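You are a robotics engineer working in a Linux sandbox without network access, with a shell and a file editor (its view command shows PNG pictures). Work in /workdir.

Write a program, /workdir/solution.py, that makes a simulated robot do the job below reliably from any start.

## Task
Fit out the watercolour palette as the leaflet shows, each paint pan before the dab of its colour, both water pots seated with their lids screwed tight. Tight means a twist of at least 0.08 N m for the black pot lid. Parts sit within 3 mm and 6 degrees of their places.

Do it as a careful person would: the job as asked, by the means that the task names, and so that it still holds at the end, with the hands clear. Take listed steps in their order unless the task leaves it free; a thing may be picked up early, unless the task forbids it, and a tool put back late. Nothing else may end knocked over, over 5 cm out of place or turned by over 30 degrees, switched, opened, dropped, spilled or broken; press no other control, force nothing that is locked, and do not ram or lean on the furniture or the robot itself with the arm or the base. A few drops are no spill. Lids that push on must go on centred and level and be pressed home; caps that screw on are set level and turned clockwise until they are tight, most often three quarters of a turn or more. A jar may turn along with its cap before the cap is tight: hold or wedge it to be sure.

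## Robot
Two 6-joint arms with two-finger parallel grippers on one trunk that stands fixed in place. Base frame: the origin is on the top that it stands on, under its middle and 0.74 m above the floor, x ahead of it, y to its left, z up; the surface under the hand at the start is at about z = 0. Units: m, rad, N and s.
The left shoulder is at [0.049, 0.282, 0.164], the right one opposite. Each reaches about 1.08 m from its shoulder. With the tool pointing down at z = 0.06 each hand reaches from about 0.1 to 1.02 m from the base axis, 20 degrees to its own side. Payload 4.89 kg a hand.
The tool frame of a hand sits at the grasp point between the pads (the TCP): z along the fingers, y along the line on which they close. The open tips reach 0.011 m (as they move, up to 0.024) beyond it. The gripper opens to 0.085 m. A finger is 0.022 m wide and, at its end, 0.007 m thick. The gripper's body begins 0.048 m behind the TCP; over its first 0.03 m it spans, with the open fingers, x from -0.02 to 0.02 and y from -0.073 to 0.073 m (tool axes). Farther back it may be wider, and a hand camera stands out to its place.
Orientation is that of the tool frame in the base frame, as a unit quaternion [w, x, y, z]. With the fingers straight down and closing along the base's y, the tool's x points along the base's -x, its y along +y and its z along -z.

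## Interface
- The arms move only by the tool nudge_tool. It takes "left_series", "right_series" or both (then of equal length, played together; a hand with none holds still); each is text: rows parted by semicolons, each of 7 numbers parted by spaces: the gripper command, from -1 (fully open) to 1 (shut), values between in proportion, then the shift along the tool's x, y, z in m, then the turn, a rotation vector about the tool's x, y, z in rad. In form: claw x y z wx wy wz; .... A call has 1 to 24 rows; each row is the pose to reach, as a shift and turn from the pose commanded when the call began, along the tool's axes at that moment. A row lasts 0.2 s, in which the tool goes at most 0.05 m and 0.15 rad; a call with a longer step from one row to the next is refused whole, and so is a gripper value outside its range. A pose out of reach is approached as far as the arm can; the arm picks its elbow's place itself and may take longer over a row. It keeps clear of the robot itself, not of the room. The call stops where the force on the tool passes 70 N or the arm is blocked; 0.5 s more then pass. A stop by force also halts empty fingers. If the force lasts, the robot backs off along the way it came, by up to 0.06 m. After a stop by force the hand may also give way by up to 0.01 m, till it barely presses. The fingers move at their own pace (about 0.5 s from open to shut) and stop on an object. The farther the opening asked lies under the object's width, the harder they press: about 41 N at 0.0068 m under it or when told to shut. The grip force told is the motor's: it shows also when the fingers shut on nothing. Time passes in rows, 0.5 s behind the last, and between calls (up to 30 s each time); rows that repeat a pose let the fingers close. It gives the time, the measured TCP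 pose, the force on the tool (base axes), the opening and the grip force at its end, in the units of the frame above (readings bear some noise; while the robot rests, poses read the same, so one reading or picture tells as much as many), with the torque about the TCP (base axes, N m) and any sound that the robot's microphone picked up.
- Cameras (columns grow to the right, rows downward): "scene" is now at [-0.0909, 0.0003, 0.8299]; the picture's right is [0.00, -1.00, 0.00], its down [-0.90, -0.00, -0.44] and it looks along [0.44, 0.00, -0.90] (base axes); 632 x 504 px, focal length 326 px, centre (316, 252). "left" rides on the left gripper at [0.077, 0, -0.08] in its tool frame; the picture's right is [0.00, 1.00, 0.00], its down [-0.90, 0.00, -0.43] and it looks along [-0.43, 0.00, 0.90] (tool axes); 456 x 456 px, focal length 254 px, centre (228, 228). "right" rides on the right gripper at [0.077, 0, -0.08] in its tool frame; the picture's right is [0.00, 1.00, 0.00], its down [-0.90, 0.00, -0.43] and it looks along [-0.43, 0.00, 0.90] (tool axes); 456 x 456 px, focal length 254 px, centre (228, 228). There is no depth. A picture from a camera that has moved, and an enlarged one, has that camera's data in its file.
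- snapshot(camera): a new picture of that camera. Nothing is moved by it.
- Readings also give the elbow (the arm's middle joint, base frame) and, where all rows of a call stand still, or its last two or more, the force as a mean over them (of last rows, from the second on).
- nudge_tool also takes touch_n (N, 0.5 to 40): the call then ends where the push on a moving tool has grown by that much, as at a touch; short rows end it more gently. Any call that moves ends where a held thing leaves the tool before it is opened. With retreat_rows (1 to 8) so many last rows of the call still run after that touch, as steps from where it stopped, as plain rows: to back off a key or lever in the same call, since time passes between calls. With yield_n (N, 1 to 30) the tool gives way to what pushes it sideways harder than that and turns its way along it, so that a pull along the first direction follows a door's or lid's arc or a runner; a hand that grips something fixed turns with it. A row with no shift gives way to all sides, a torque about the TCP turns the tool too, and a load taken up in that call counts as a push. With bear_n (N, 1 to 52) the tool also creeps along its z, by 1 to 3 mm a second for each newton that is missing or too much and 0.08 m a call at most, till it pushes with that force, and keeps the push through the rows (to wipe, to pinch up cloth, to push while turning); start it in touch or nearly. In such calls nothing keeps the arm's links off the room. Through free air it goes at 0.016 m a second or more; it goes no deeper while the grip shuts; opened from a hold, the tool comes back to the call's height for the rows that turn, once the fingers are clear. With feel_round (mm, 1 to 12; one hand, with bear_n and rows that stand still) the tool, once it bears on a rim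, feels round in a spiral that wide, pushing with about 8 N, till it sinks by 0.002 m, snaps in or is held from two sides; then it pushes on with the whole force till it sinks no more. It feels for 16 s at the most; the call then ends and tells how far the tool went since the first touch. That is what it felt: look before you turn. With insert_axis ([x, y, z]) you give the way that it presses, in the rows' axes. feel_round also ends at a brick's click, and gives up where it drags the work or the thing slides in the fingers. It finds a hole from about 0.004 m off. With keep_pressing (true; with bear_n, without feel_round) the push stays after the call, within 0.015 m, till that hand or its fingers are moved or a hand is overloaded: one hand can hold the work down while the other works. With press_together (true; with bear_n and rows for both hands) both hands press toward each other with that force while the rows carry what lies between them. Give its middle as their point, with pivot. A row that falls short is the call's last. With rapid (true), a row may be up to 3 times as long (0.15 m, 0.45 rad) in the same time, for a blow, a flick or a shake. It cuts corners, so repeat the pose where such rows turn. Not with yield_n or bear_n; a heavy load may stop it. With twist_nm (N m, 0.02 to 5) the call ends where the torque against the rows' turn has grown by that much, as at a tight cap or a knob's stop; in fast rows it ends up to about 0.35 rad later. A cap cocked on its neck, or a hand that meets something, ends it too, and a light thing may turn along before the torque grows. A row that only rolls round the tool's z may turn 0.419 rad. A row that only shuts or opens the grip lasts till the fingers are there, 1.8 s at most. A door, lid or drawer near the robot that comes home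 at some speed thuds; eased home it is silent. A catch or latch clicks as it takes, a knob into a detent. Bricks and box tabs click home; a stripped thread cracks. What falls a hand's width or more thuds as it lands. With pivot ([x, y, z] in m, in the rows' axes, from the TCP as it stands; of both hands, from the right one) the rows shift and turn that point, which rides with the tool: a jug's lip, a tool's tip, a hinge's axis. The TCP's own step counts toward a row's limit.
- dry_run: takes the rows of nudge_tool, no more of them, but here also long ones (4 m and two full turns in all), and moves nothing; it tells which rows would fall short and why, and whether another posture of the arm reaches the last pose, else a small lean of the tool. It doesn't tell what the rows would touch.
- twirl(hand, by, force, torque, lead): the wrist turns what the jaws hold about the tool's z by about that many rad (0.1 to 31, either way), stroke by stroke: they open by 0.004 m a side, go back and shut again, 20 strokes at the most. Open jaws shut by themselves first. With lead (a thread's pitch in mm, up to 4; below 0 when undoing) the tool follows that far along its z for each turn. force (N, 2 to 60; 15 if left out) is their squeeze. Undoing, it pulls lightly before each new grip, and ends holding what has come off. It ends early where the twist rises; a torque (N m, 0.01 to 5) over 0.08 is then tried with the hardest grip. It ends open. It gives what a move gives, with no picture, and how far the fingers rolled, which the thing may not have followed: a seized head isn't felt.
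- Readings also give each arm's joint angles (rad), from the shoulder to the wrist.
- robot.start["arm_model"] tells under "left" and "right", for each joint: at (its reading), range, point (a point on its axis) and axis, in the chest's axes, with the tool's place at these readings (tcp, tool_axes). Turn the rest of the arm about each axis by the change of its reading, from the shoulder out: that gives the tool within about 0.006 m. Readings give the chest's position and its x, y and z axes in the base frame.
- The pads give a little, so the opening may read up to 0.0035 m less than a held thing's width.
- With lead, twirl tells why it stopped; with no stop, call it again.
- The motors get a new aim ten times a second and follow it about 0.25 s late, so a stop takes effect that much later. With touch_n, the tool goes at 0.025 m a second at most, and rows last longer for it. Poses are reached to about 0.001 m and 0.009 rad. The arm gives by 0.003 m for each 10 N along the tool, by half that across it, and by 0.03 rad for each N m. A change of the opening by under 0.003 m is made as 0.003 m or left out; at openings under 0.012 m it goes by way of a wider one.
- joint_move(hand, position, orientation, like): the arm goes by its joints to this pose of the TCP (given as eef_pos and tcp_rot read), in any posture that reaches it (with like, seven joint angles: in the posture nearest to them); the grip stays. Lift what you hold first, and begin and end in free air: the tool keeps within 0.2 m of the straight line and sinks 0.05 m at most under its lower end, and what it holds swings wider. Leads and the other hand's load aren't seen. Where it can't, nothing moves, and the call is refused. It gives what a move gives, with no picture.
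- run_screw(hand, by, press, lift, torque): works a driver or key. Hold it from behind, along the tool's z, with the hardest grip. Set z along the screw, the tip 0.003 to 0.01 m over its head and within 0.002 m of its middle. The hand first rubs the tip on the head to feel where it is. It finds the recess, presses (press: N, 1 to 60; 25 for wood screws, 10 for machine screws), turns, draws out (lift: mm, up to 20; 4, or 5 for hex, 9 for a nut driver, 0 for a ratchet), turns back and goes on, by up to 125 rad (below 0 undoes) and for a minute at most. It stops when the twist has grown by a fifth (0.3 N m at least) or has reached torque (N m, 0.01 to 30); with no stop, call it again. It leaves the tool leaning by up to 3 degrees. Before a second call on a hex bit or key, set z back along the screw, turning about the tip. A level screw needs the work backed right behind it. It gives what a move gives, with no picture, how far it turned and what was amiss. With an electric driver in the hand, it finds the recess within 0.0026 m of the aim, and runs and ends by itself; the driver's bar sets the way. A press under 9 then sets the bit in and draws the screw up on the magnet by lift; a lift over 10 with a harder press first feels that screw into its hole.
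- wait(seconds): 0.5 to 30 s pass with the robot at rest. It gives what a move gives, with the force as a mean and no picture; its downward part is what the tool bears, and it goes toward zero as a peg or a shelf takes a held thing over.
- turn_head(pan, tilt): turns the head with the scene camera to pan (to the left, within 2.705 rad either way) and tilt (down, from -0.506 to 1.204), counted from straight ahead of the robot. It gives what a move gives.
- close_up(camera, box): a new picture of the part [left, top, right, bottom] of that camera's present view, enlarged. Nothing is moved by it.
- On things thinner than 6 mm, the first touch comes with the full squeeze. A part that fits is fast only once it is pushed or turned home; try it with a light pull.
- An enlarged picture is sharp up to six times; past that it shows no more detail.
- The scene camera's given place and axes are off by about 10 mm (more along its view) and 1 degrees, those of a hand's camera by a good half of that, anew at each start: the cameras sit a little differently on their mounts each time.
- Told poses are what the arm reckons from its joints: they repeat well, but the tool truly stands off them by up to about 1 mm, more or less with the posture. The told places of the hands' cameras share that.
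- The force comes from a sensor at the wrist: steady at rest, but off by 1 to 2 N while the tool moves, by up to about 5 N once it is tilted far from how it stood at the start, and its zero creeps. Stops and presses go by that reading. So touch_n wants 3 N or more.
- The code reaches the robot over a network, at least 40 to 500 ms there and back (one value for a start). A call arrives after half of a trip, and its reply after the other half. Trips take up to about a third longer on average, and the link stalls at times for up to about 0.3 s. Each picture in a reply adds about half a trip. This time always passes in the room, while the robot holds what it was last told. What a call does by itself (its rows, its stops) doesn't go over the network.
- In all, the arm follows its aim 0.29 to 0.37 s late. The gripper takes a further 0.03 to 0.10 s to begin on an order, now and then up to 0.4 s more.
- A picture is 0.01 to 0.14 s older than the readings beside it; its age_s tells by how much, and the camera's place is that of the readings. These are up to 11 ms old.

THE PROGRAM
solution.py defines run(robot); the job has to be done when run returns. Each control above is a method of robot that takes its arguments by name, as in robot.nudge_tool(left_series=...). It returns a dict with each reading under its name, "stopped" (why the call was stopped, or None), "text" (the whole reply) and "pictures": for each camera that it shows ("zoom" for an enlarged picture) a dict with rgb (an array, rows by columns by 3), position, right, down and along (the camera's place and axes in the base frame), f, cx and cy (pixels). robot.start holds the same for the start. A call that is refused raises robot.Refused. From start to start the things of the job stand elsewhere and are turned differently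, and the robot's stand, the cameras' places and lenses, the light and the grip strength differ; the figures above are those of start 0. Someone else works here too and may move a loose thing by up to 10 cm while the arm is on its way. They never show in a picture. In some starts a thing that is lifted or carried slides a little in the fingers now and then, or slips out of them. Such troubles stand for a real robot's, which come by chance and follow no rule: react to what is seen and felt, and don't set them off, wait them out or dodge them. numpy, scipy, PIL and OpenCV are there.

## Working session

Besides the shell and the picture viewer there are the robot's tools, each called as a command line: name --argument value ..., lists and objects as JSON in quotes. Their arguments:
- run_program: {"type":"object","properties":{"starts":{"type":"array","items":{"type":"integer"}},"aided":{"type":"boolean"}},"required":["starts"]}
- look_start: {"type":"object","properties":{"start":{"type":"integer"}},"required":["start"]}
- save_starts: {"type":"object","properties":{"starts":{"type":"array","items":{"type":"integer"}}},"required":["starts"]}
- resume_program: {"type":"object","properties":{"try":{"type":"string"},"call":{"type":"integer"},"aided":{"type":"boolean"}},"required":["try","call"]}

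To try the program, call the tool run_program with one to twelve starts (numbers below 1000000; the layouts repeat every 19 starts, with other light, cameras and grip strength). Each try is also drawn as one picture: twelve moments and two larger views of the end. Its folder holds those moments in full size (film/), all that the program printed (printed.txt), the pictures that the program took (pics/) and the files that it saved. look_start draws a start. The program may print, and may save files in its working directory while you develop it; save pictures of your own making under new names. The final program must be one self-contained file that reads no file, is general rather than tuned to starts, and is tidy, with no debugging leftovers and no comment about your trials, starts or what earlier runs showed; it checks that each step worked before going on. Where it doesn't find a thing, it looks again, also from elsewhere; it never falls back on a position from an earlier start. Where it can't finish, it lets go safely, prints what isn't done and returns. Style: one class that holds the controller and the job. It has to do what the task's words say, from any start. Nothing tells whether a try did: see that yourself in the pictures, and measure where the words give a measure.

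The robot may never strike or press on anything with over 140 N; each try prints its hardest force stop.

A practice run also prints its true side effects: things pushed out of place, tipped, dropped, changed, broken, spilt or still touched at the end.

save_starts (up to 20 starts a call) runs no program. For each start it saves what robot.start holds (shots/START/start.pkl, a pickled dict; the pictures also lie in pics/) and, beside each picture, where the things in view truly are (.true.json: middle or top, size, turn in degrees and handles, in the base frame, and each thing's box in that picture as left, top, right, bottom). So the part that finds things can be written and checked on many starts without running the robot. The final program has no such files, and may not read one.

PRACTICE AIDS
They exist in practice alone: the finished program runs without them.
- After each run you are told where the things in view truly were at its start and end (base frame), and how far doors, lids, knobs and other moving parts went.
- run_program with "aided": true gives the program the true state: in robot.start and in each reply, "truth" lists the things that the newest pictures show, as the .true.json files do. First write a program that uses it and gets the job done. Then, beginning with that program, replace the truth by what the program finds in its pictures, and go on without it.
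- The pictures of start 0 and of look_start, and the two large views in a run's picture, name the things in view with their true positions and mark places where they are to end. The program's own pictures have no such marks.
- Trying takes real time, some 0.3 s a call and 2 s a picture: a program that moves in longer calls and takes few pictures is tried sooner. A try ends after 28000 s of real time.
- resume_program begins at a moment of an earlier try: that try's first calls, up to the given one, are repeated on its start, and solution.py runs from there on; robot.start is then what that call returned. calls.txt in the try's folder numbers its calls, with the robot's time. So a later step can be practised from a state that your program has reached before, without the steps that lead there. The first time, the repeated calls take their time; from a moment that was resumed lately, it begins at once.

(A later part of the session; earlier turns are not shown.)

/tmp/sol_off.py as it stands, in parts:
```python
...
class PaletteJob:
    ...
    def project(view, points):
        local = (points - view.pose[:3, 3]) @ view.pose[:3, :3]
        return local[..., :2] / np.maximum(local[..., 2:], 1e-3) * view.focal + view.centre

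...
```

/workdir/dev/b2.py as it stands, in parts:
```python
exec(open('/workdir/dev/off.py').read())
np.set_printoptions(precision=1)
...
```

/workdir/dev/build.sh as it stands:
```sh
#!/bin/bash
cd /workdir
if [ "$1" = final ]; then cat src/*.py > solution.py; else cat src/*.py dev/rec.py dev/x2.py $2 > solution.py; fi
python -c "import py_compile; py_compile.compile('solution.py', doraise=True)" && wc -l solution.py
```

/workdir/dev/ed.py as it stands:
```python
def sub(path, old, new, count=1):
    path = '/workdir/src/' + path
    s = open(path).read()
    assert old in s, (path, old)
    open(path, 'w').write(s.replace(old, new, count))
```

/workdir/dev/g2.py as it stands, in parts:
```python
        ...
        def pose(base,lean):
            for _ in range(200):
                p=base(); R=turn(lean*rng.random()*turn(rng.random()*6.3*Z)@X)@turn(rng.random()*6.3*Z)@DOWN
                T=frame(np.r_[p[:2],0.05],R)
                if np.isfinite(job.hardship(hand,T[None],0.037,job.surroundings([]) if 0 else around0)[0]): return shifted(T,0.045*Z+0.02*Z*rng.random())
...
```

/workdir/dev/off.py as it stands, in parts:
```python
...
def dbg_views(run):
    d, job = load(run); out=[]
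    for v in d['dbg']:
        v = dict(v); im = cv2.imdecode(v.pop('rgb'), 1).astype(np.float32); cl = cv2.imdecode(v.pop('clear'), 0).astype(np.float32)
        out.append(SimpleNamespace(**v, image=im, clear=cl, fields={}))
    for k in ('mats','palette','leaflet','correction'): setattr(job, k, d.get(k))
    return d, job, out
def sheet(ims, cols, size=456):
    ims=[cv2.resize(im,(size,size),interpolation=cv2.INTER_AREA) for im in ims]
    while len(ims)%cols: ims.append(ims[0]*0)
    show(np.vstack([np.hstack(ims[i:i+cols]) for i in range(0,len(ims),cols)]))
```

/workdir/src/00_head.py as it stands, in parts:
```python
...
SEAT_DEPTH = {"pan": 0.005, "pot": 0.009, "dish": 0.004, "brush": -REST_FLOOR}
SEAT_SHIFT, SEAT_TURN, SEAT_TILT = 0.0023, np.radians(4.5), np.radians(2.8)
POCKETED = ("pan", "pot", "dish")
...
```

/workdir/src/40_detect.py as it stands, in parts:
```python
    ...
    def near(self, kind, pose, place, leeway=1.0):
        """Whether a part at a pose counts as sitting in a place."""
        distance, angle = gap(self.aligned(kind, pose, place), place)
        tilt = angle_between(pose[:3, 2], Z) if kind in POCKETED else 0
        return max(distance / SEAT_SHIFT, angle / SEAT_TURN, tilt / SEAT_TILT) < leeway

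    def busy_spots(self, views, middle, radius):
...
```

View /tmp/v.png

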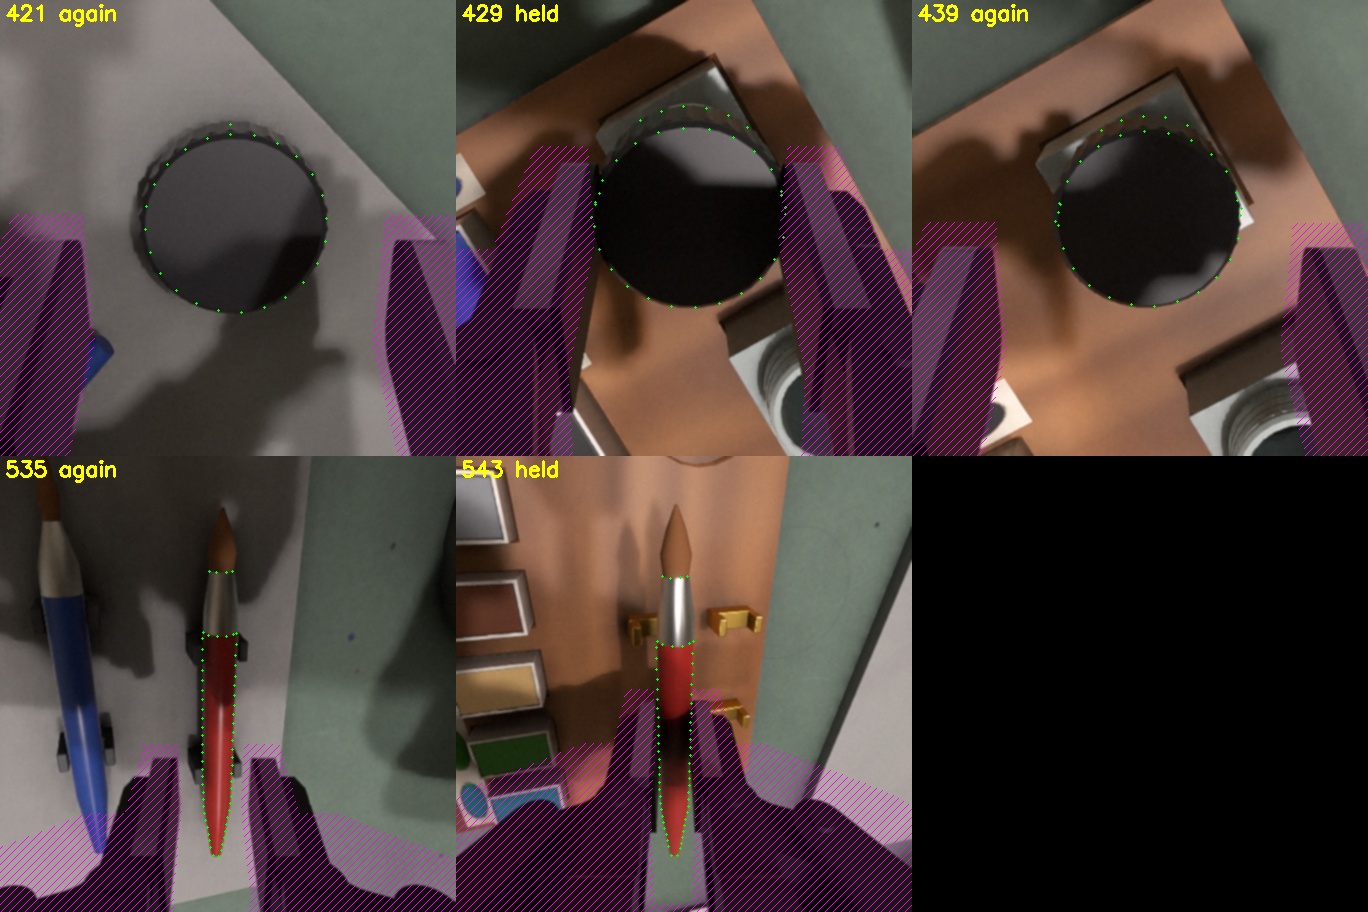

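```bash
cd /workdir; python - <<'E'
exec(open('/workdir/dev/ed.py').read())
sub('00_head.py', "SEAT_SHIFT, SEAT_TURN, SEAT_TILT = 0.0023, np.radians(4.5), np.radians(2.8)", "SEAT_SHIFT, SEAT_SLIDE, SEAT_TURN, SEAT_TILT = 0.0023, 0.0017, np.radians(4.5), np.radians(2.8)")
sub('40_detect.py', '''        """Whether a part at a pose counts as sitting in a place."""
''', '''        """Whether a part at a pose counts as sitting in a place. Nothing guides a brush lengthwise, so it is held to less."""
''')
sub('40_detect.py', """        return max(distance / SEAT_SHIFT, angle / SEAT_TURN, tilt / SEAT_TILT) < leeway
""", """        slide = abs((pose - place)[:3, 3] @ place[:3, 0]) if kind == "brush" else 0
        return max(distance / SEAT_SHIFT, slide / SEAT_SLIDE, angle / SEAT_TURN, tilt / SEAT_TILT) < leeway
""")
E
dev/build.sh
```

```text
1790 solution.py
```

run_program --starts '[100,101,102,103,104,105,106,107,108,109]' --aided true

```text
start 100: the program ran to its end; ended at 1003 s after 684 calls; force stops 0; side effects: none; picture: runs/019_start100/film.png
truly, at the start (base frame, m): studio palette middle [0.29, -0.022, 0.018], turned -86.0 degrees; yellow paint pan middle [0.479, 0.174, 0.017], turned 128.0 degrees; orange paint pan middle [0.484, 0.269, 0.017], turned 168.0 degrees; red paint pan middle [0.38, 0.402, 0.017], turned 88.0 degrees; pink paint pan middle [0.463, 0.42, 0.017], turned 167.0 degrees; purple paint pan middle [0.347, 0.254, 0.017], turned 88.0 degrees; teal paint pan middle [0.289, 0.267, 0.017], turned 161.0 degrees; green paint pan middle [0.42, 0.148, 0.008], turned 89.0 degrees; beige paint pan middle [0.363, 0.342, 0.017], turned -36.0 degrees; brown paint pan middle [0.317, 0.17, 0.017], turned -132.0 degrees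; grey paint pan middle [0.526, 0.403, 0.011], turned 162.0 degrees; black paint pan middle [0.428, 0.361, 0.017], turned -95.0 degrees; square water pot middle [0.451, -0.338, 0.028], turned 80.0 degrees; white mixing dish middle [0.465, -0.439, 0.017], turned -45.0 degrees; square water pot middle [0.325, -0.335, 0.028], turned -75.0 degrees; red watercolour brush middle [0.209, -0.324, 0.023], turned -98.0 degrees
truly, at the end (base frame, m): studio palette middle [0.29, -0.022, 0.018], turned -86.0 degrees; yellow paint pan middle [0.354, 0.111, 0.023], turned 94.0 degrees; orange paint pan middle [0.356, 0.078, 0.023], turned 94.0 degrees; red paint pan middle [0.358, 0.044, 0.023], turned -86.0 degrees; pink paint pan middle [0.36, 0.011, 0.023], turned 94.0 degrees; purple paint pan middle [0.362, -0.022, 0.023], turned 94.0 degrees; blue paint pan middle [0.364, -0.054, 0.023], turned 94.0 degrees; teal paint pan middle [0.294, 0.106, 0.023], turned 94.0 degrees; green paint pan middle [0.296, 0.073, 0.023], turned 94.0 degrees; beige paint pan middle [0.298, 0.041, 0.023], turned -86.0 degrees; brown paint pan middle [0.3, 0.007, 0.023], turned 94.0 degrees; grey paint pan middle [0.302, -0.025, 0.023], turned 94.0 degrees; black paint pan middle [0.305, -0.058, 0.023], turned 94.0 degrees; square water pot middle [0.301, -0.133, 0.03], turned 93.0 degrees; white mixing dish middle [0.225, -0.136, 0.024], turned 29.0 degrees; square water pot middle [0.371, -0.129, 0.03], turned -87.0 degrees
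The palette is fitted out.
cpu 58 tries [3, 2, 2, 2, 2, 3, 2, 2, 2, 2, 2, 2, 2, 2, 2, 2, 2, 2, 2, 2]

start 101: the program ran to its end; ended at 1095 s after 691 calls; force stops 0; side effects: none; picture: runs/019_start101/film.png
truly, at the start (base frame, m): studio palette middle [0.301, 0.028, 0.018], turned -91.0 degrees; yellow paint pan middle [0.456, 0.388, 0.017], turned -107.0 degrees; orange paint pan middle [0.307, 0.216, 0.017], turned -154.0 degrees; red paint pan middle [0.41, 0.464, 0.017], turned 40.0 degrees; purple paint pan middle [0.412, 0.274, 0.017], turned 100.0 degrees; blue paint pan middle [0.319, 0.293, 0.017], turned -47.0 degrees; teal paint pan middle [0.442, 0.338, 0.017], turned -82.0 degrees; brown paint pan middle [0.364, 0.47, 0.017], turned 16.0 degrees; grey paint pan middle [0.444, 0.227, 0.017], turned -32.0 degrees; black paint pan middle [0.513, 0.359, 0.013], turned 35.0 degrees; square water pot middle [0.306, -0.193, 0.028], turned 13.0 degrees; white mixing dish middle [0.422, -0.372, 0.018], turned 23.0 degrees; square water pot middle [0.455, -0.274, 0.028], turned 30.0 degrees; white mixing dish middle [0.33, -0.386, 0.018], turned -140.0 degrees; red watercolour brush middle [0.204, -0.263, 0.023], turned -92.0 degrees; blue watercolour brush middle [0.253, -0.279, 0.023], turned -92.0 degrees
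truly, at the end (base frame, m): studio palette middle [0.301, 0.028, 0.018], turned -90.0 degrees; yellow paint pan middle [0.374, 0.155, 0.023], turned 90.0 degrees; orange paint pan middle [0.374, 0.122, 0.023], turned 90.0 degrees; red paint pan middle [0.373, 0.089, 0.023], turned -91.0 degrees; pink paint pan middle [0.373, 0.056, 0.023], turned 89.0 degrees; purple paint pan middle [0.373, 0.023, 0.023], turned 90.0 degrees; blue paint pan middle [0.372, -0.01, 0.023], turned -91.0 degrees; teal paint pan middle [0.314, 0.156, 0.023], turned 90.0 degrees; green paint pan middle [0.314, 0.123, 0.023], turned 89.0 degrees; beige paint pan middle [0.314, 0.09, 0.023], turned 90.0 degrees; brown paint pan middle [0.313, 0.057, 0.023], turned -90.0 degrees; grey paint pan middle [0.313, 0.024, 0.023], turned -90.0 degrees; black paint pan middle [0.312, -0.009, 0.023], turned -90.0 degrees; square water pot middle [0.374, -0.085, 0.03], turned -1.0 degrees; white mixing dish middle [0.228, -0.082, 0.024], turned 86.0 degrees; square water pot middle [0.304, -0.084, 0.03], turned -2.0 degrees
The palette is fitted out.
cpu 56 tries [3, 2, 2, 2, 2, 2, 2, 2, 2, 2, 2, 2, 2, 2, 2, 2, 2, 2, 2, 3]

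start 102: the program ran to its end; ended at 873 s after 711 calls; force stops 0; side effects: none; picture: runs/019_start102/film.png
truly, at the start (base frame, m): studio palette middle [0.306, -0.025, 0.018], turned -13.0 degrees; yellow paint pan middle [0.334, 0.377, 0.017], turned -79.0 degrees; orange paint pan middle [0.476, 0.24, 0.017], turned 122.0 degrees; red paint pan middle [0.476, 0.34, 0.017], turned 70.0 degrees; pink paint pan middle [0.482, 0.154, 0.011], turned -91.0 degrees; purple paint pan middle [0.345, 0.316, 0.017], turned -70.0 degrees; blue paint pan middle [0.315, 0.229, 0.017], turned -67.0 degrees; teal paint pan middle [0.45, 0.431, 0.014], turned 16.0 degrees; green paint pan middle [0.405, 0.345, 0.017], turned -88.0 degrees; beige paint pan middle [0.195, 0.306, 0.014], turned -52.0 degrees; brown paint pan middle [0.397, 0.424, 0.017], turned 77.0 degrees; grey paint pan middle [0.281, 0.419, 0.017], turned 106.0 degrees; black paint pan middle [0.4, 0.201, 0.017], turned -119.0 degrees; square water pot middle [0.399, -0.35, 0.028], turned 15.0 degrees; white mixing dish middle [0.481, -0.417, 0.018], turned -40.0 degrees; square water pot middle [0.46, -0.329, 0.028], turned 74.0 degrees
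truly, at the end (base frame, m): studio palette middle [0.304, -0.025, 0.018], turned -12.0 degrees; yellow paint pan middle [0.193, 0.072, 0.023], turned 168.0 degrees; orange paint pan middle [0.225, 0.065, 0.023], turned 168.0 degrees; red paint pan middle [0.258, 0.058, 0.023], turned -12.0 degrees; pink paint pan middle [0.29, 0.051, 0.023], turned -12.0 degrees; purple paint pan middle [0.322, 0.044, 0.023], turned -12.0 degrees; blue paint pan middle [0.355, 0.037, 0.023], turned -12.0 degrees; teal paint pan middle [0.181, 0.013, 0.023], turned -12.0 degrees; green paint pan middle [0.213, 0.006, 0.023], turned 168.0 degrees; beige paint pan middle [0.245, 0.0, 0.023], turned -12.0 degrees; brown paint pan middle [0.278, -0.007, 0.023], turned -12.0 degrees; grey paint pan middle [0.31, -0.015, 0.023], turned 168.0 degrees; black paint pan middle [0.342, -0.021, 0.023], turned 168.0 degrees; square water pot middle [0.414, -0.044, 0.03], turned -13.0 degrees; white mixing dish middle [0.332, -0.104, 0.024], turned 7.0 degrees; square water pot middle [0.428, 0.024, 0.03], turned 167.0 degrees
The palette is fitted out.
cpu 54 tries [2, 2, 2, 2, 2, 2, 2, 2, 3, 2, 3, 2, 2, 2, 2, 2, 3, 2, 2, 2]

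start 103: the program ran to its end; ended at 1253 s after 767 calls; force stops 0; side effects: none; picture: runs/019_start103/film.png
truly, at the start (base frame, m): studio palette middle [0.328, -0.011, 0.018], turned 176.0 degrees; yellow paint pan middle [0.322, 0.368, 0.017], turned -8.0 degrees; orange paint pan middle [0.417, 0.203, 0.017], turned 89.0 degrees; red paint pan middle [0.507, 0.311, 0.013], turned -32.0 degrees; pink paint pan middle [0.4, 0.425, 0.017], turned 141.0 degrees; purple paint pan middle [0.321, 0.422, 0.017], turned 101.0 degrees; blue paint pan middle [0.258, 0.41, 0.017], turned 110.0 degrees; teal paint pan middle [0.52, 0.269, 0.011], turned -32.0 degrees; green paint pan middle [0.19, 0.229, 0.014], turned 43.0 degrees; beige paint pan middle [0.295, 0.201, 0.017], turned 55.0 degrees; brown paint pan middle [0.207, 0.352, 0.017], turned 91.0 degrees; grey paint pan middle [0.392, 0.333, 0.017], turned -123.0 degrees; black paint pan middle [0.272, 0.254, 0.017], turned 93.0 degrees; square water pot middle [0.243, -0.193, 0.028], turned -100.0 degrees; white mixing dish middle [0.39, -0.185, 0.018], turned -180.0 degrees; square water pot middle [0.204, -0.399, 0.028], turned -77.0 degrees
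truly, at the end (base frame, m): studio palette middle [0.328, -0.012, 0.018], turned 176.0 degrees; yellow paint pan middle [0.451, -0.093, 0.023], turned -4.0 degrees; orange paint pan middle [0.418, -0.09, 0.023], turned 176.0 degrees; red paint pan middle [0.385, -0.088, 0.023], turned -4.0 degrees; pink paint pan middle [0.352, -0.086, 0.023], turned 176.0 degrees; purple paint pan middle [0.319, -0.083, 0.023], turned -4.0 degrees; blue paint pan middle [0.286, -0.081, 0.023], turned 176.0 degrees; teal paint pan middle [0.455, -0.033, 0.023], turned -4.0 degrees; green paint pan middle [0.422, -0.03, 0.023], turned 176.0 degrees; beige paint pan middle [0.389, -0.028, 0.023], turned -4.0 degrees; brown paint pan middle [0.356, -0.026, 0.023], turned -4.0 degrees; grey paint pan middle [0.323, -0.024, 0.023], turned 176.0 degrees; black paint pan middle [0.29, -0.021, 0.023], turned 176.0 degrees; square water pot middle [0.211, -0.078, 0.03], turned -95.0 degrees; white mixing dish middle [0.289, 0.063, 0.024], turned -149.0 degrees; square water pot middle [0.216, -0.008, 0.03], turned 175.0 degrees
The palette is fitted out.
cpu 72 tries [4, 2, 2, 2, 2, 3, 2, 3, 2, 3, 2, 2, 2, 2, 2, 2, 2, 2, 3, 2]

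start 104: the program ran to its end; ended at 1057 s after 725 calls; force stops 0; side effects: none; picture: runs/019_start104/film.png
truly, at the start (base frame, m): studio palette middle [0.32, -0.029, 0.018], turned 167.0 degrees; yellow paint pan middle [0.265, 0.275, 0.017], turned -174.0 degrees; orange paint pan middle [0.389, 0.306, 0.017], turned -13.0 degrees; red paint pan middle [0.436, 0.359, 0.017], turned 173.0 degrees; pink paint pan middle [0.232, 0.198, 0.017], turned 139.0 degrees; purple paint pan middle [0.223, 0.383, 0.017], turned 78.0 degrees; blue paint pan middle [0.194, 0.325, 0.014], turned 128.0 degrees; teal paint pan middle [0.366, 0.172, 0.017], turned -47.0 degrees; green paint pan middle [0.396, 0.431, 0.014], turned 164.0 degrees; beige paint pan middle [0.324, 0.303, 0.017], turned -106.0 degrees; brown paint pan middle [0.281, 0.41, 0.017], turned -159.0 degrees; grey paint pan middle [0.451, 0.148, 0.008], turned -87.0 degrees; black paint pan middle [0.295, 0.368, 0.017], turned 88.0 degrees; square water pot middle [0.427, -0.381, 0.028], turned 111.0 degrees; white mixing dish middle [0.317, -0.255, 0.018], turned -102.0 degrees; square water pot middle [0.206, -0.214, 0.028], turned 8.0 degrees
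truly, at the end (base frame, m): studio palette middle [0.32, -0.029, 0.018], turned 167.0 degrees; yellow paint pan middle [0.429, -0.128, 0.023], turned 168.0 degrees; orange paint pan middle [0.397, -0.121, 0.023], turned -13.0 degrees; red paint pan middle [0.365, -0.114, 0.023], turned 167.0 degrees; pink paint pan middle [0.332, -0.106, 0.023], turned 167.0 degrees; purple paint pan middle [0.3, -0.099, 0.023], turned -13.0 degrees; blue paint pan middle [0.268, -0.092, 0.023], turned 167.0 degrees; teal paint pan middle [0.442, -0.069, 0.023], turned -12.0 degrees; green paint pan middle [0.41, -0.062, 0.023], turned 168.0 degrees; beige paint pan middle [0.378, -0.055, 0.023], turned 167.0 degrees; brown paint pan middle [0.345, -0.047, 0.023], turned 167.0 degrees; grey paint pan middle [0.313, -0.041, 0.023], turned -13.0 degrees; black paint pan middle [0.281, -0.033, 0.023], turned -12.0 degrees; square water pot middle [0.21, -0.009, 0.03], turned 167.0 degrees; white mixing dish middle [0.293, 0.051, 0.024], turned -62.0 degrees; square water pot middle [0.194, -0.077, 0.03], turned -13.0 degrees
The palette is fitted out.
cpu 64 tries [2, 2, 2, 2, 3, 4, 2, 3, 3, 3, 2, 2, 2, 3, 2, 2, 2, 2, 2, 2]

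start 105: the program ran to its end; ended at 993 s after 681 calls; force stops 0; side effects: none; picture: runs/019_start105/film.png
truly, at the start (base frame, m): studio palette middle [0.318, 0.085, 0.018], turned -90.0 degrees; red paint pan middle [0.369, 0.45, 0.017], turned -128.0 degrees; pink paint pan middle [0.272, 0.283, 0.017], turned -115.0 degrees; blue paint pan middle [0.318, 0.336, 0.017], turned 75.0 degrees; teal paint pan middle [0.413, 0.432, 0.017], turned -175.0 degrees; green paint pan middle [0.354, 0.284, 0.017], turned -141.0 degrees; beige paint pan middle [0.433, 0.387, 0.017], turned 4.0 degrees; brown paint pan middle [0.421, 0.533, 0.017], turned 44.0 degrees; grey paint pan middle [0.407, 0.321, 0.017], turned 126.0 degrees; black paint pan middle [0.503, 0.384, 0.013], turned -28.0 degrees; square water pot middle [0.438, -0.187, 0.028], turned -149.0 degrees; white mixing dish middle [0.453, -0.36, 0.017], turned 4.0 degrees; square water pot middle [0.394, -0.252, 0.028], turned -149.0 degrees; white mixing dish middle [0.333, -0.31, 0.018], turned -88.0 degrees; red watercolour brush middle [0.2, -0.225, 0.023], turned -88.0 degrees; blue watercolour brush middle [0.25, -0.238, 0.023], turned -88.0 degrees
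truly, at the end (base frame, m): studio palette middle [0.318, 0.085, 0.018], turned -90.0 degrees; yellow paint pan middle [0.389, 0.214, 0.023], turned 91.0 degrees; orange paint pan middle [0.389, 0.181, 0.023], turned -90.0 degrees; red paint pan middle [0.389, 0.148, 0.023], turned 90.0 degrees; pink paint pan middle [0.389, 0.115, 0.023], turned 90.0 degrees; purple paint pan middle [0.39, 0.082, 0.023], turned -90.0 degrees; blue paint pan middle [0.39, 0.049, 0.023], turned -90.0 degrees; teal paint pan middle [0.329, 0.213, 0.023], turned 90.0 degrees; green paint pan middle [0.329, 0.18, 0.023], turned 90.0 degrees; beige paint pan middle [0.329, 0.147, 0.023], turned -90.0 degrees; brown paint pan middle [0.33, 0.114, 0.023], turned -90.0 degrees; grey paint pan middle [0.33, 0.082, 0.023], turned 90.0 degrees; black paint pan middle [0.33, 0.048, 0.023], turned -90.0 degrees; square water pot middle [0.392, -0.026, 0.03], turned 179.0 degrees; white mixing dish middle [0.247, -0.024, 0.024], turned 173.0 degrees; square water pot middle [0.322, -0.027, 0.03], turned 179.0 degrees
The palette is fitted out.
cpu 54 tries [3, 2, 2, 2, 2, 2, 2, 2, 2, 2, 2, 2, 2, 2, 2, 2, 2, 2, 2, 3]

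start 106: the program ran to its end; ended at 868 s after 667 calls; force stops 0; side effects: none; picture: runs/019_start106/film.png
truly, at the start (base frame, m): studio palette middle [0.256, -0.023, 0.018], turned -87.0 degrees; yellow paint pan middle [0.455, 0.409, 0.017], turned 35.0 degrees; orange paint pan middle [0.432, 0.161, 0.015], turned 36.0 degrees; red paint pan middle [0.451, 0.243, 0.017], turned 168.0 degrees; pink paint pan middle [0.292, 0.216, 0.017], turned 59.0 degrees; purple paint pan middle [0.231, 0.325, 0.017], turned 110.0 degrees; blue paint pan middle [0.212, 0.413, 0.017], turned -64.0 degrees; teal paint pan middle [0.515, 0.309, 0.013], turned -126.0 degrees; green paint pan middle [0.383, 0.437, 0.013], turned -138.0 degrees; beige paint pan middle [0.401, 0.341, 0.017], turned 86.0 degrees; brown paint pan middle [0.316, 0.167, 0.017], turned 88.0 degrees; grey paint pan middle [0.35, 0.359, 0.017], turned 149.0 degrees; black paint pan middle [0.281, 0.36, 0.017], turned -41.0 degrees; square water pot middle [0.477, -0.228, 0.028], turned 87.0 degrees; white mixing dish middle [0.505, -0.392, 0.018], turned 35.0 degrees; square water pot middle [0.447, -0.303, 0.028], turned 64.0 degrees
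truly, at the end (base frame, m): studio palette middle [0.254, -0.022, 0.018], turned -87.0 degrees; yellow paint pan middle [0.319, 0.109, 0.023], turned -87.0 degrees; orange paint pan middle [0.321, 0.076, 0.023], turned -87.0 degrees; red paint pan middle [0.323, 0.043, 0.023], turned 93.0 degrees; pink paint pan middle [0.324, 0.01, 0.023], turned -87.0 degrees; purple paint pan middle [0.326, -0.022, 0.023], turned 93.0 degrees; blue paint pan middle [0.328, -0.055, 0.023], turned -87.0 degrees; teal paint pan middle [0.259, 0.107, 0.023], turned 93.0 degrees; green paint pan middle [0.261, 0.073, 0.023], turned 93.0 degrees; beige paint pan middle [0.263, 0.041, 0.023], turned -87.0 degrees; brown paint pan middle [0.264, 0.008, 0.023], turned 93.0 degrees; grey paint pan middle [0.266, -0.025, 0.023], turned 93.0 degrees; black paint pan middle [0.268, -0.058, 0.023], turned -87.0 degrees; square water pot middle [0.333, -0.13, 0.03], turned 92.0 degrees; white mixing dish middle [0.187, -0.135, 0.024], turned 100.0 degrees; square water pot middle [0.263, -0.134, 0.03], turned 92.0 degrees
The palette is fitted out.
cpu 58 tries [2, 2, 2, 2, 3, 3, 2, 2, 2, 2, 2, 2, 2, 2, 2, 2, 2, 2, 2, 2]

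start 107: the program ran to its end; ended at 1163 s after 848 calls; force stops 0; side effects: none; picture: runs/019_start107/film.png
truly, at the start (base frame, m): studio palette middle [0.318, -0.015, 0.018], turned -90.0 degrees; yellow paint pan middle [0.387, 0.297, 0.017], turned 73.0 degrees; orange paint pan middle [0.467, 0.166, 0.017], turned -31.0 degrees; red paint pan middle [0.207, 0.259, 0.017], turned -83.0 degrees; pink paint pan middle [0.237, 0.165, 0.015], turned -159.0 degrees; purple paint pan middle [0.418, 0.432, 0.014], turned -34.0 degrees; blue paint pan middle [0.272, 0.439, 0.013], turned 158.0 degrees; teal paint pan middle [0.312, 0.307, 0.017], turned -151.0 degrees; green paint pan middle [0.283, 0.257, 0.017], turned 84.0 degrees; beige paint pan middle [0.453, 0.327, 0.017], turned -7.0 degrees; brown paint pan middle [0.36, 0.18, 0.017], turned -44.0 degrees; grey paint pan middle [0.311, 0.39, 0.017], turned 3.0 degrees; black paint pan middle [0.206, 0.437, 0.014], turned -3.0 degrees; square water pot middle [0.442, -0.35, 0.028], turned -47.0 degrees; white mixing dish middle [0.474, -0.431, 0.018], turned 12.0 degrees; square water pot middle [0.189, -0.204, 0.024], turned 103.0 degrees
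truly, at the end (base frame, m): studio palette middle [0.318, -0.014, 0.018], turned -90.0 degrees; yellow paint pan middle [0.39, 0.115, 0.023], turned -90.0 degrees; orange paint pan middle [0.39, 0.082, 0.023], turned -90.0 degrees; red paint pan middle [0.39, 0.049, 0.023], turned -90.0 degrees; pink paint pan middle [0.39, 0.015, 0.023], turned -90.0 degrees; purple paint pan middle [0.39, -0.017, 0.023], turned -90.0 degrees; blue paint pan middle [0.39, -0.05, 0.023], turned 90.0 degrees; teal paint pan middle [0.33, 0.115, 0.023], turned 90.0 degrees; green paint pan middle [0.33, 0.082, 0.023], turned 90.0 degrees; beige paint pan middle [0.33, 0.048, 0.023], turned -90.0 degrees; brown paint pan middle [0.33, 0.015, 0.023], turned -90.0 degrees; grey paint pan middle [0.331, -0.018, 0.023], turned -90.0 degrees; black paint pan middle [0.331, -0.05, 0.023], turned -90.0 degrees; square water pot middle [0.323, -0.126, 0.03], turned -1.0 degrees; white mixing dish middle [0.247, -0.124, 0.024], turned 65.0 degrees; square water pot middle [0.393, -0.125, 0.03], turned -1.0 degrees
The palette is fitted out.
cpu 86 tries [2, 2, 2, 5, 2, 2, 2, 2, 2, 2, 3, 5, 2, 2, 2, 2, 2, 4, 2, 2]

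start 108: the program ran to its end; ended at 1587 s after 1076 calls; force stops 0; side effects: none; picture: runs/019_start108/film.png
truly, at the start (base frame, m): studio palette middle [0.379, -0.02, 0.018], turned 88.0 degrees; yellow paint pan middle [0.369, 0.262, 0.017], turned 168.0 degrees; orange paint pan middle [0.487, 0.178, 0.017], turned 121.0 degrees; red paint pan middle [0.398, 0.435, 0.008], turned -97.0 degrees; pink paint pan middle [0.502, 0.291, 0.017], turned -43.0 degrees; purple paint pan middle [0.373, 0.348, 0.017], turned 134.0 degrees; blue paint pan middle [0.318, 0.212, 0.017], turned 123.0 degrees; teal paint pan middle [0.209, 0.434, 0.008], turned -83.0 degrees; green paint pan middle [0.224, 0.384, 0.017], turned -84.0 degrees; beige paint pan middle [0.454, 0.244, 0.017], turned 109.0 degrees; brown paint pan middle [0.499, 0.401, 0.017], turned 139.0 degrees; grey paint pan middle [0.447, 0.305, 0.017], turned 131.0 degrees; black paint pan middle [0.379, 0.205, 0.017], turned 74.0 degrees; square water pot middle [0.465, -0.265, 0.028], turned 61.0 degrees; white mixing dish middle [0.441, -0.461, 0.018], turned -77.0 degrees; square water pot middle [0.312, -0.4, 0.028], turned -179.0 degrees
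truly, at the end (base frame, m): studio palette middle [0.379, -0.021, 0.018], turned 88.0 degrees; yellow paint pan middle [0.302, -0.146, 0.023], turned 88.0 degrees; orange paint pan middle [0.303, -0.113, 0.023], turned 88.0 degrees; red paint pan middle [0.304, -0.08, 0.023], turned 88.0 degrees; pink paint pan middle [0.306, -0.047, 0.023], turned -92.0 degrees; purple paint pan middle [0.307, -0.014, 0.023], turned 87.0 degrees; blue paint pan middle [0.309, 0.019, 0.023], turned 88.0 degrees; teal paint pan middle [0.362, -0.148, 0.023], turned -92.0 degrees; green paint pan middle [0.363, -0.115, 0.023], turned 88.0 degrees; beige paint pan middle [0.365, -0.082, 0.023], turned 88.0 degrees; brown paint pan middle [0.366, -0.05, 0.023], turned 88.0 degrees; grey paint pan middle [0.367, -0.016, 0.023], turned 87.0 degrees; black paint pan middle [0.369, 0.016, 0.023], turned -92.0 degrees; square water pot middle [0.309, 0.094, 0.03], turned 177.0 degrees; white mixing dish middle [0.453, 0.02, 0.024], turned -2.0 degrees; square water pot middle [0.379, 0.091, 0.03], turned -92.0 degrees
Not done: lid of water pot 2.
cpu 80 tries [2, 2, 2, 2, 2, 2, 3, 3, 2, 2, 2, 2, 2, 2, 2, 24, 3, 2, 2, 2]

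start 109: the program ran to its end; ended at 1135 s after 720 calls; force stops 0; side effects: none; picture: runs/019_start109/film.png
truly, at the start (base frame, m): studio palette middle [0.305, -0.051, 0.018], turned -180.0 degrees; yellow paint pan middle [0.342, 0.442, 0.011], turned 86.0 degrees; orange paint pan middle [0.457, 0.151, 0.011], turned -97.0 degrees; red paint pan middle [0.283, 0.282, 0.017], turned -17.0 degrees; pink paint pan middle [0.408, 0.357, 0.017], turned -163.0 degrees; purple paint pan middle [0.452, 0.373, 0.017], turned -153.0 degrees; teal paint pan middle [0.224, 0.357, 0.017], turned 103.0 degrees; green paint pan middle [0.319, 0.363, 0.017], turned 124.0 degrees; beige paint pan middle [0.375, 0.203, 0.017], turned 27.0 degrees; brown paint pan middle [0.418, 0.228, 0.017], turned 174.0 degrees; grey paint pan middle [0.469, 0.31, 0.017], turned 133.0 degrees; black paint pan middle [0.179, 0.199, 0.011], turned 164.0 degrees; square water pot middle [0.486, -0.244, 0.028], turned 13.0 degrees; white mixing dish middle [0.474, -0.447, 0.018], turned -115.0 degrees; square water pot middle [0.265, -0.451, 0.028], turned 81.0 degrees; white mixing dish middle [0.362, -0.438, 0.018], turned -15.0 degrees
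truly, at the end (base frame, m): studio palette middle [0.306, -0.052, 0.018], turned -180.0 degrees; yellow paint pan middle [0.435, -0.123, 0.023], turned 0.0 degrees; orange paint pan middle [0.402, -0.123, 0.023], turned 0.0 degrees; red paint pan middle [0.369, -0.123, 0.023], turned 0.0 degrees; pink paint pan middle [0.336, -0.124, 0.023], turned -180.0 degrees; purple paint pan middle [0.303, -0.124, 0.023], turned -180.0 degrees; blue paint pan middle [0.27, -0.124, 0.023], turned -180.0 degrees; teal paint pan middle [0.434, -0.063, 0.023], turned -180.0 degrees; green paint pan middle [0.402, -0.063, 0.023], turned -180.0 degrees; beige paint pan middle [0.368, -0.063, 0.023], turned 0.0 degrees; brown paint pan middle [0.335, -0.064, 0.023], turned -180.0 degrees; grey paint pan middle [0.302, -0.064, 0.023], turned -180.0 degrees; black paint pan middle [0.269, -0.064, 0.023], turned -179.0 degrees; square water pot middle [0.195, -0.127, 0.03], turned 0.0 degrees; white mixing dish middle [0.196, 0.02, 0.024], turned -22.0 degrees; square water pot middle [0.194, -0.057, 0.03], turned 180.0 degrees
The palette is fitted out.
cpu 66 tries [4, 2, 2, 2, 2, 2, 3, 2, 2, 2, 2, 2, 2, 2, 2, 2, 2, 2, 2, 2]
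```

```bash
cd /workdir; export OMP_NUM_THREADS=1 OPENBLAS_NUM_THREADS=1; grep -n "lid of water pot 2 try 1 " -A62 runs/019_start108/log.txt | cut -c1-200
```

```text
141:  695 #527 PLAN lid of water pot 2 try 1 lid@[ 209 -227   15] tilt 176 right cost 2.46 w 0.037 lean 47/40 STAGE [ 0.35 -0.25  0.03] tilt 90
142-  699 #531   again ag 0.99 d[-0.7  -0.05 -0.06] r[ 0.3 -0.1  0. ]
143-  710 #539   held ag [0.93 0.93 0.89 0.9  0.94 0.96] d[-0.01  0.33 -0.06] r[-0.  -1.9 -0. ]
144-  716 #542   press d[0.38 0.35 0.52] r[-0.2  0.1  0. ] F [ 0.2 -0.6  0.9] calls 3
145-  720 #546   again FAILED ag 0.29 d[0. 0. 0.] r[0. 0. 0.]
146-  732 #568   palette ag [0.95 0.95] n 342 d[ 0.09 -0.47  0.  ] r[0.  0.  0.1]
147-  732 #568 STOCK [ 0.35 -0.25  0.01] r0.13 views 3 cpu 5 gone [] new 1 ['lid@[ 328 -239   17] tilt 3 ag 0.77 ev 0.23'] missing {}
148-  732 #568 PLAN lid of water pot 2 try 2 lid@[ 328 -239   17] tilt 3 right cost 0.52 w 0.037 lean 3/0 
149-  741 #572   again ag 0.89 d[-2.09  0.83  0.15] r[ 0.   0.2 -0. ]
150-  751 #580   held ag [0.84 0.78 0.84 0.84 0.81 0.84] d[0.   0.4  0.46] r[-0.2  0.8  0. ]
151-  751 #581   palette ag [0.76 0.76] n 162 d[-0.04  0.62  0.  ] r[ 0.   0.  -0.1]
152-  757 #585   push 1.8s d[ 0.1  0.3 -0.3] r[ 0.  -0.4 -0. ] []
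153-  775 #587   FEEL 17.0s d[ 0.1 -3.2 -0.2] r[ 0.2 -0.1 -0.7] ['the right tool went since the first touch: [0.0003, -0.003, -0.0001]']
154-  778 #589   press FAILED d[ 0.35 -2.68  7.13] r[ 0.  -0.6 -0.9] F [1.2 0.9 7.1] calls 8
155-  779 #590 PLAN lid of water pot 2 try 3 lid@[ 326 -238   17] tilt 3 right cost 0.00 w 0.037 lean 4/1 
156-  782 #594   held ag [0.86 0.79 0.75 0.9  0.79 0.84] d[-0.    0.08  0.  ] r[-0.2 -0.4  0. ]
157-  782 #595   palette ag [0.77 0.77] n 161 d[-0.05 -0.04  0.  ] r[ 0.  0. -0.]
158-  788 #599   push 1.7s d[ 0.  -0.1 -0.4] r[ 0.2 -0.3  0. ] []
159-  806 #601   FEEL 17.0s d[ 0.6 -3.   0. ] r[ 0.1  0.1 -0.8] ['the right tool went since the first touch: [0.0005, -0.0032, -0.0001]']
160-  807 #602   press FAILED d[ 0.73 -3.23  7.32] r[ 0.1 -0.2 -0.7] F [0.9 1.6 8.9] calls 7
161-  808 #603 PLAN lid of water pot 2 try 4 lid@[ 326 -238   17] tilt 3 right cost 0.00 w 0.037 lean 4/1 
162-  811 #607   held ag [0.88 0.8  0.85 0.88 0.8  0.83] d[-0.   -0.   -0.07] r[-0.2 -0.7  0. ]
163-  811 #608   palette ag [0.78 0.78] n 165 d[0.05 0.02 0.  ] r[0. 0. 0.]
164-  817 #612   push 1.8s d[ 0.6 -0.3  0. ] r[0.3 0.1 0. ] []
165-  835 #614   FEEL 16.9s d[ 1.1 -2.4 -0.1] r[ 0.4 -0.2 -0.8] ['the right tool went since the first touch: [0.0008, -0.0026, -0.0002]']
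166-  837 #616   press FAILED d[ 0.85 -2.38  7.39] r[ 0.5 -0.2 -1. ] F [0.8 1.2 8.3] calls 8
167-  839 #617 PLAN lid of water pot 2 try 5 lid@[ 326 -238   17] tilt 3 right cost 0.00 w 0.037 lean 3/1 STAGE [ 0.35 -0.25  0.02] tilt 0
168-  844 #622   held ag [0.74 0.8  0.67 0.72 0.78 0.75] d[ 0.01  0.01 -0.75] r[ 0.   4.8 -0.1]
169-  850 #625   press d[0.66 0.09 0.91] r[ 0.1 -0.2 -0.1] F [-0.4 -0.9  0.5] calls 3
170-  854 #629   again ag 0.88 d[-0.2  -0.16  0.4 ] r[ 0.2 -0.7  0. ]
171-  854 #629 PLAN lid of water pot 2 try 6 lid@[ 351 -251   17] tilt 1 right cost 0.52 w 0.037 lean 1/0 
172-  857 #633   again ag 0.87 d[-0.02 -0.08  0.42] r[ 0.2 -0.6  0. ]
173-  867 #641   held ag [0.87 0.8  0.82 0.86 0.84 0.64] d[0.   0.3  1.02] r[ 0.  -0.4 -0. ]
174-  867 #642   palette ag [0.73 0.73] n 167 d[-0.3  -0.13  0.  ] r[ 0.  0. -0.]
175-  873 #646   push 1.7s d[ 0.   0.1 -0.4] r[ 0.3 -0.2  0.1] []
176-  891 #648   FEEL 17.0s d[ 3.   0.  -0.1] r[ 0.1 -0.1 -0.6] ['the right tool went since the first touch: [0.003, -0.0001, -0.0001]']
177-  893 #650   press FAILED d[ 4.55 -0.93  7.17] r[ 0.1  0.  -0.7] F [-0.2  1.2  7.7] calls 8
178-  894 #651 PLAN lid of water pot 2 try 7 lid@[ 351 -252   17] tilt 1 right cost 0.00 w 0.037 lean 1/0 
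179-  897 #655   held ag [0.85 0.85 0.8  0.86 0.77 0.88] d[0.   0.1  0.02] r[-0.  -0.5 -0. ]
180-  897 #656   palette ag [0.75 0.75] n 165 d[0.24 0.17 0.  ] r[0.  0.  0.1]
181-  903 #660   push 1.8s d[ 0.2  0.1 -0.4] r[ 0.1 -0.2  0.1] []
182-  921 #662   FEEL 17.0s d[ 0.7 -2.5  0.1] r[-0.  -0.3 -0.8] ['the right tool went since the first touch: [0.0006, -0.0025, 0.0]']
183-  922 #663   press FAILED d[ 0.54 -1.85  7.05] r[ 0.4 -0.3 -1. ] F [0.9 0.2 8.1] calls 7
184-  924 #664 PLAN lid of water pot 2 try 8 lid@[ 351 -252   17] tilt 1 right cost 0.00 w 0.037 lean 1/1 
185-  926 #668   held ag [0.85 0.83 0.85 0.86 0.84 0.87] d[ 0.   -0.03 -0.02] r[-0.  -0.4 -0. ]
186-  926 #669   palette ag [0.8 0.8] n 168 d[-0.01 -0.18  0.  ] r[ 0.  0. -0.]
187-  932 #673   push 1.7s d[ 0.1  0.2 -0.3] r[ 0.4  0.  -0. ] []
188-  950 #675   FEEL 16.9s d[ 2.8  0.  -0.1] r[ 0.2  0.1 -0.7] ['the right tool went since the first touch: [0.0027, 0.0001, -0.0001]']
189-  953 #677   press FAILED d[ 3.08 -0.2   7.27] r[ 0.2 -0.1 -1. ] F [-0.5  1.2  6.4] calls 8
190-  954 #678 PLAN lid of water pot 2 try 9 lid@[ 351 -252   17] tilt 1 right cost 0.00 w 0.037 lean 0/1 STAGE [ 0.35 -0.25  0.02] tilt 0
191-  959 #682   held ag [0.78 0.77 0.69 0.78 0.78 0.78] d[-0.   -0.02 -0.  ] r[-0.1 -0.4 -0. ]
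192-  964 #685   press d[ 0.13 -0.12  0.09] r[ 0.  -0.2  0.1] F [ 0.9 -0.3  1.3] calls 3
193-  968 #689   again ag 0.86 d[-0.22 -0.05  0.57] r[ 0.1 -0.6 -0. ]
194-  968 #689 PLAN lid of water pot 2 try 10 lid@[ 351 -252   17] tilt 1 right cost 0.52 w 0.037 lean 1/0 
195-  971 #693   again ag 0.85 d[-0.04 -0.13  0.42] r[ 0.1 -0.6  0. ]
196-  981 #701   held ag [0.89 0.76 0.82 0.89 0.79 0.68] d[-0.    0.36  0.61] r[-0.1 -0.5 -0. ]
197-  981 #702   palette ag [0.74 0.74] n 162 d[-0.17 -0.15  0.  ] r[ 0.  0. -0.]
198-  987 #706   push 1.8s d[ 0.1  0.6 -0.2] r[ 0.2 -0.2  0. ] []
199- 1005 #708   FEEL 16.9s d[ 0.8 -2.5 -0.1] r[ 0.4 -0.1 -0.8] ['the right tool went since the first touch: [0.0008, -0.0025, 0.0]']
200- 1007 #710   press FAILED d[ 1.07 -2.08  7.68] r[ 0.5 -0.3 -1.1] F [0.3 2.7 8.3] calls 8
201- 1009 #711 PLAN lid of water pot 2 try 11 lid@[ 351 -252   17] tilt 1 right cost 0.00 w 0.037 lean 1/1 
202- 1011 #715   held ag [0.89 0.81 0.8  0.89 0.86 0.82] d[-0.    0.09  0.03] r[-0.1 -0.3 -0. ]
203- 1011 #716   palette ag [0.77 0.77] n 169 d[0.07 0.31 0.  ] r[0. 0. 0.]
```

```bash
cd /workdir; export OMP_NUM_THREADS=1 OPENBLAS_NUM_THREADS=1; grep -E "STOCK|lid" runs/019_start108/log.txt | head -5 | cut -c1-250; python - <<'E'
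exec(open('/workdir/dev/off.py').read())
d,job,vs=dbg_views('runs/019_start108'); ims=[]
lid=[v for v in vs if v.call==531][0].items[0][1]
def crop(v,p,r=0.03):
    c=job.project(v,p[:3,3]); s=r*v.focal/np.linalg.norm(p[:3,3]-v.pose[:3,3]); M=np.array([[s/170,0,c[0]-s],[0,s/170,c[1]-s]])
    im=cv2.warpAffine(v.image,M,(340,340),flags=cv2.WARP_INVERSE_MAP|cv2.INTER_CUBIC); im=(255*(np.clip(im,0,255)/255)**0.55).astype(np.uint8)
    cv2.putText(im,str(v.call),(5,20),0,0.7,(255,255,0),2); return im
for v in [v for v in vs if v.tag=='stock'][:3]: ims.append(crop(v,lid))
for v in vs:
    if v.call in (531,539,546,572,580): ims.append(crop(v,v.items[0][1]))
sheet(ims,4,340)
E
```

```text
   64 #60 STOCK [ 0.33 -0.34  0.01] r0.22 views 3 cpu 17 gone [] new 8 ['lid@[ 209 -227   15] tilt 176 ag 0.92 ev 0.29'] missing {'pan': 12}
   97 #84 STOCK [0.35 0.29 0.01] r0.22 views 3 cpu 2 gone [] new 12 [] missing {}
  316 #259 STOCK [0.21 0.43 0.01] r0.13 views 3 cpu 1 gone [] new 1 ['pan@[264 482   8] tilt 1 ag 0.96 ev 0.36'] missing {}
  593 #467 PLAN lid of water pot 1 try 1 lid@[ 280 -231   16] tilt 2 right cost 0.52 w 0.037 lean 2/0 
  695 #527 PLAN lid of water pot 2 try 1 lid@[ 209 -227   15] tilt 176 right cost 2.46 w 0.037 lean 47/40 STAGE [ 0.35 -0.25  0.03] tilt 90
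```

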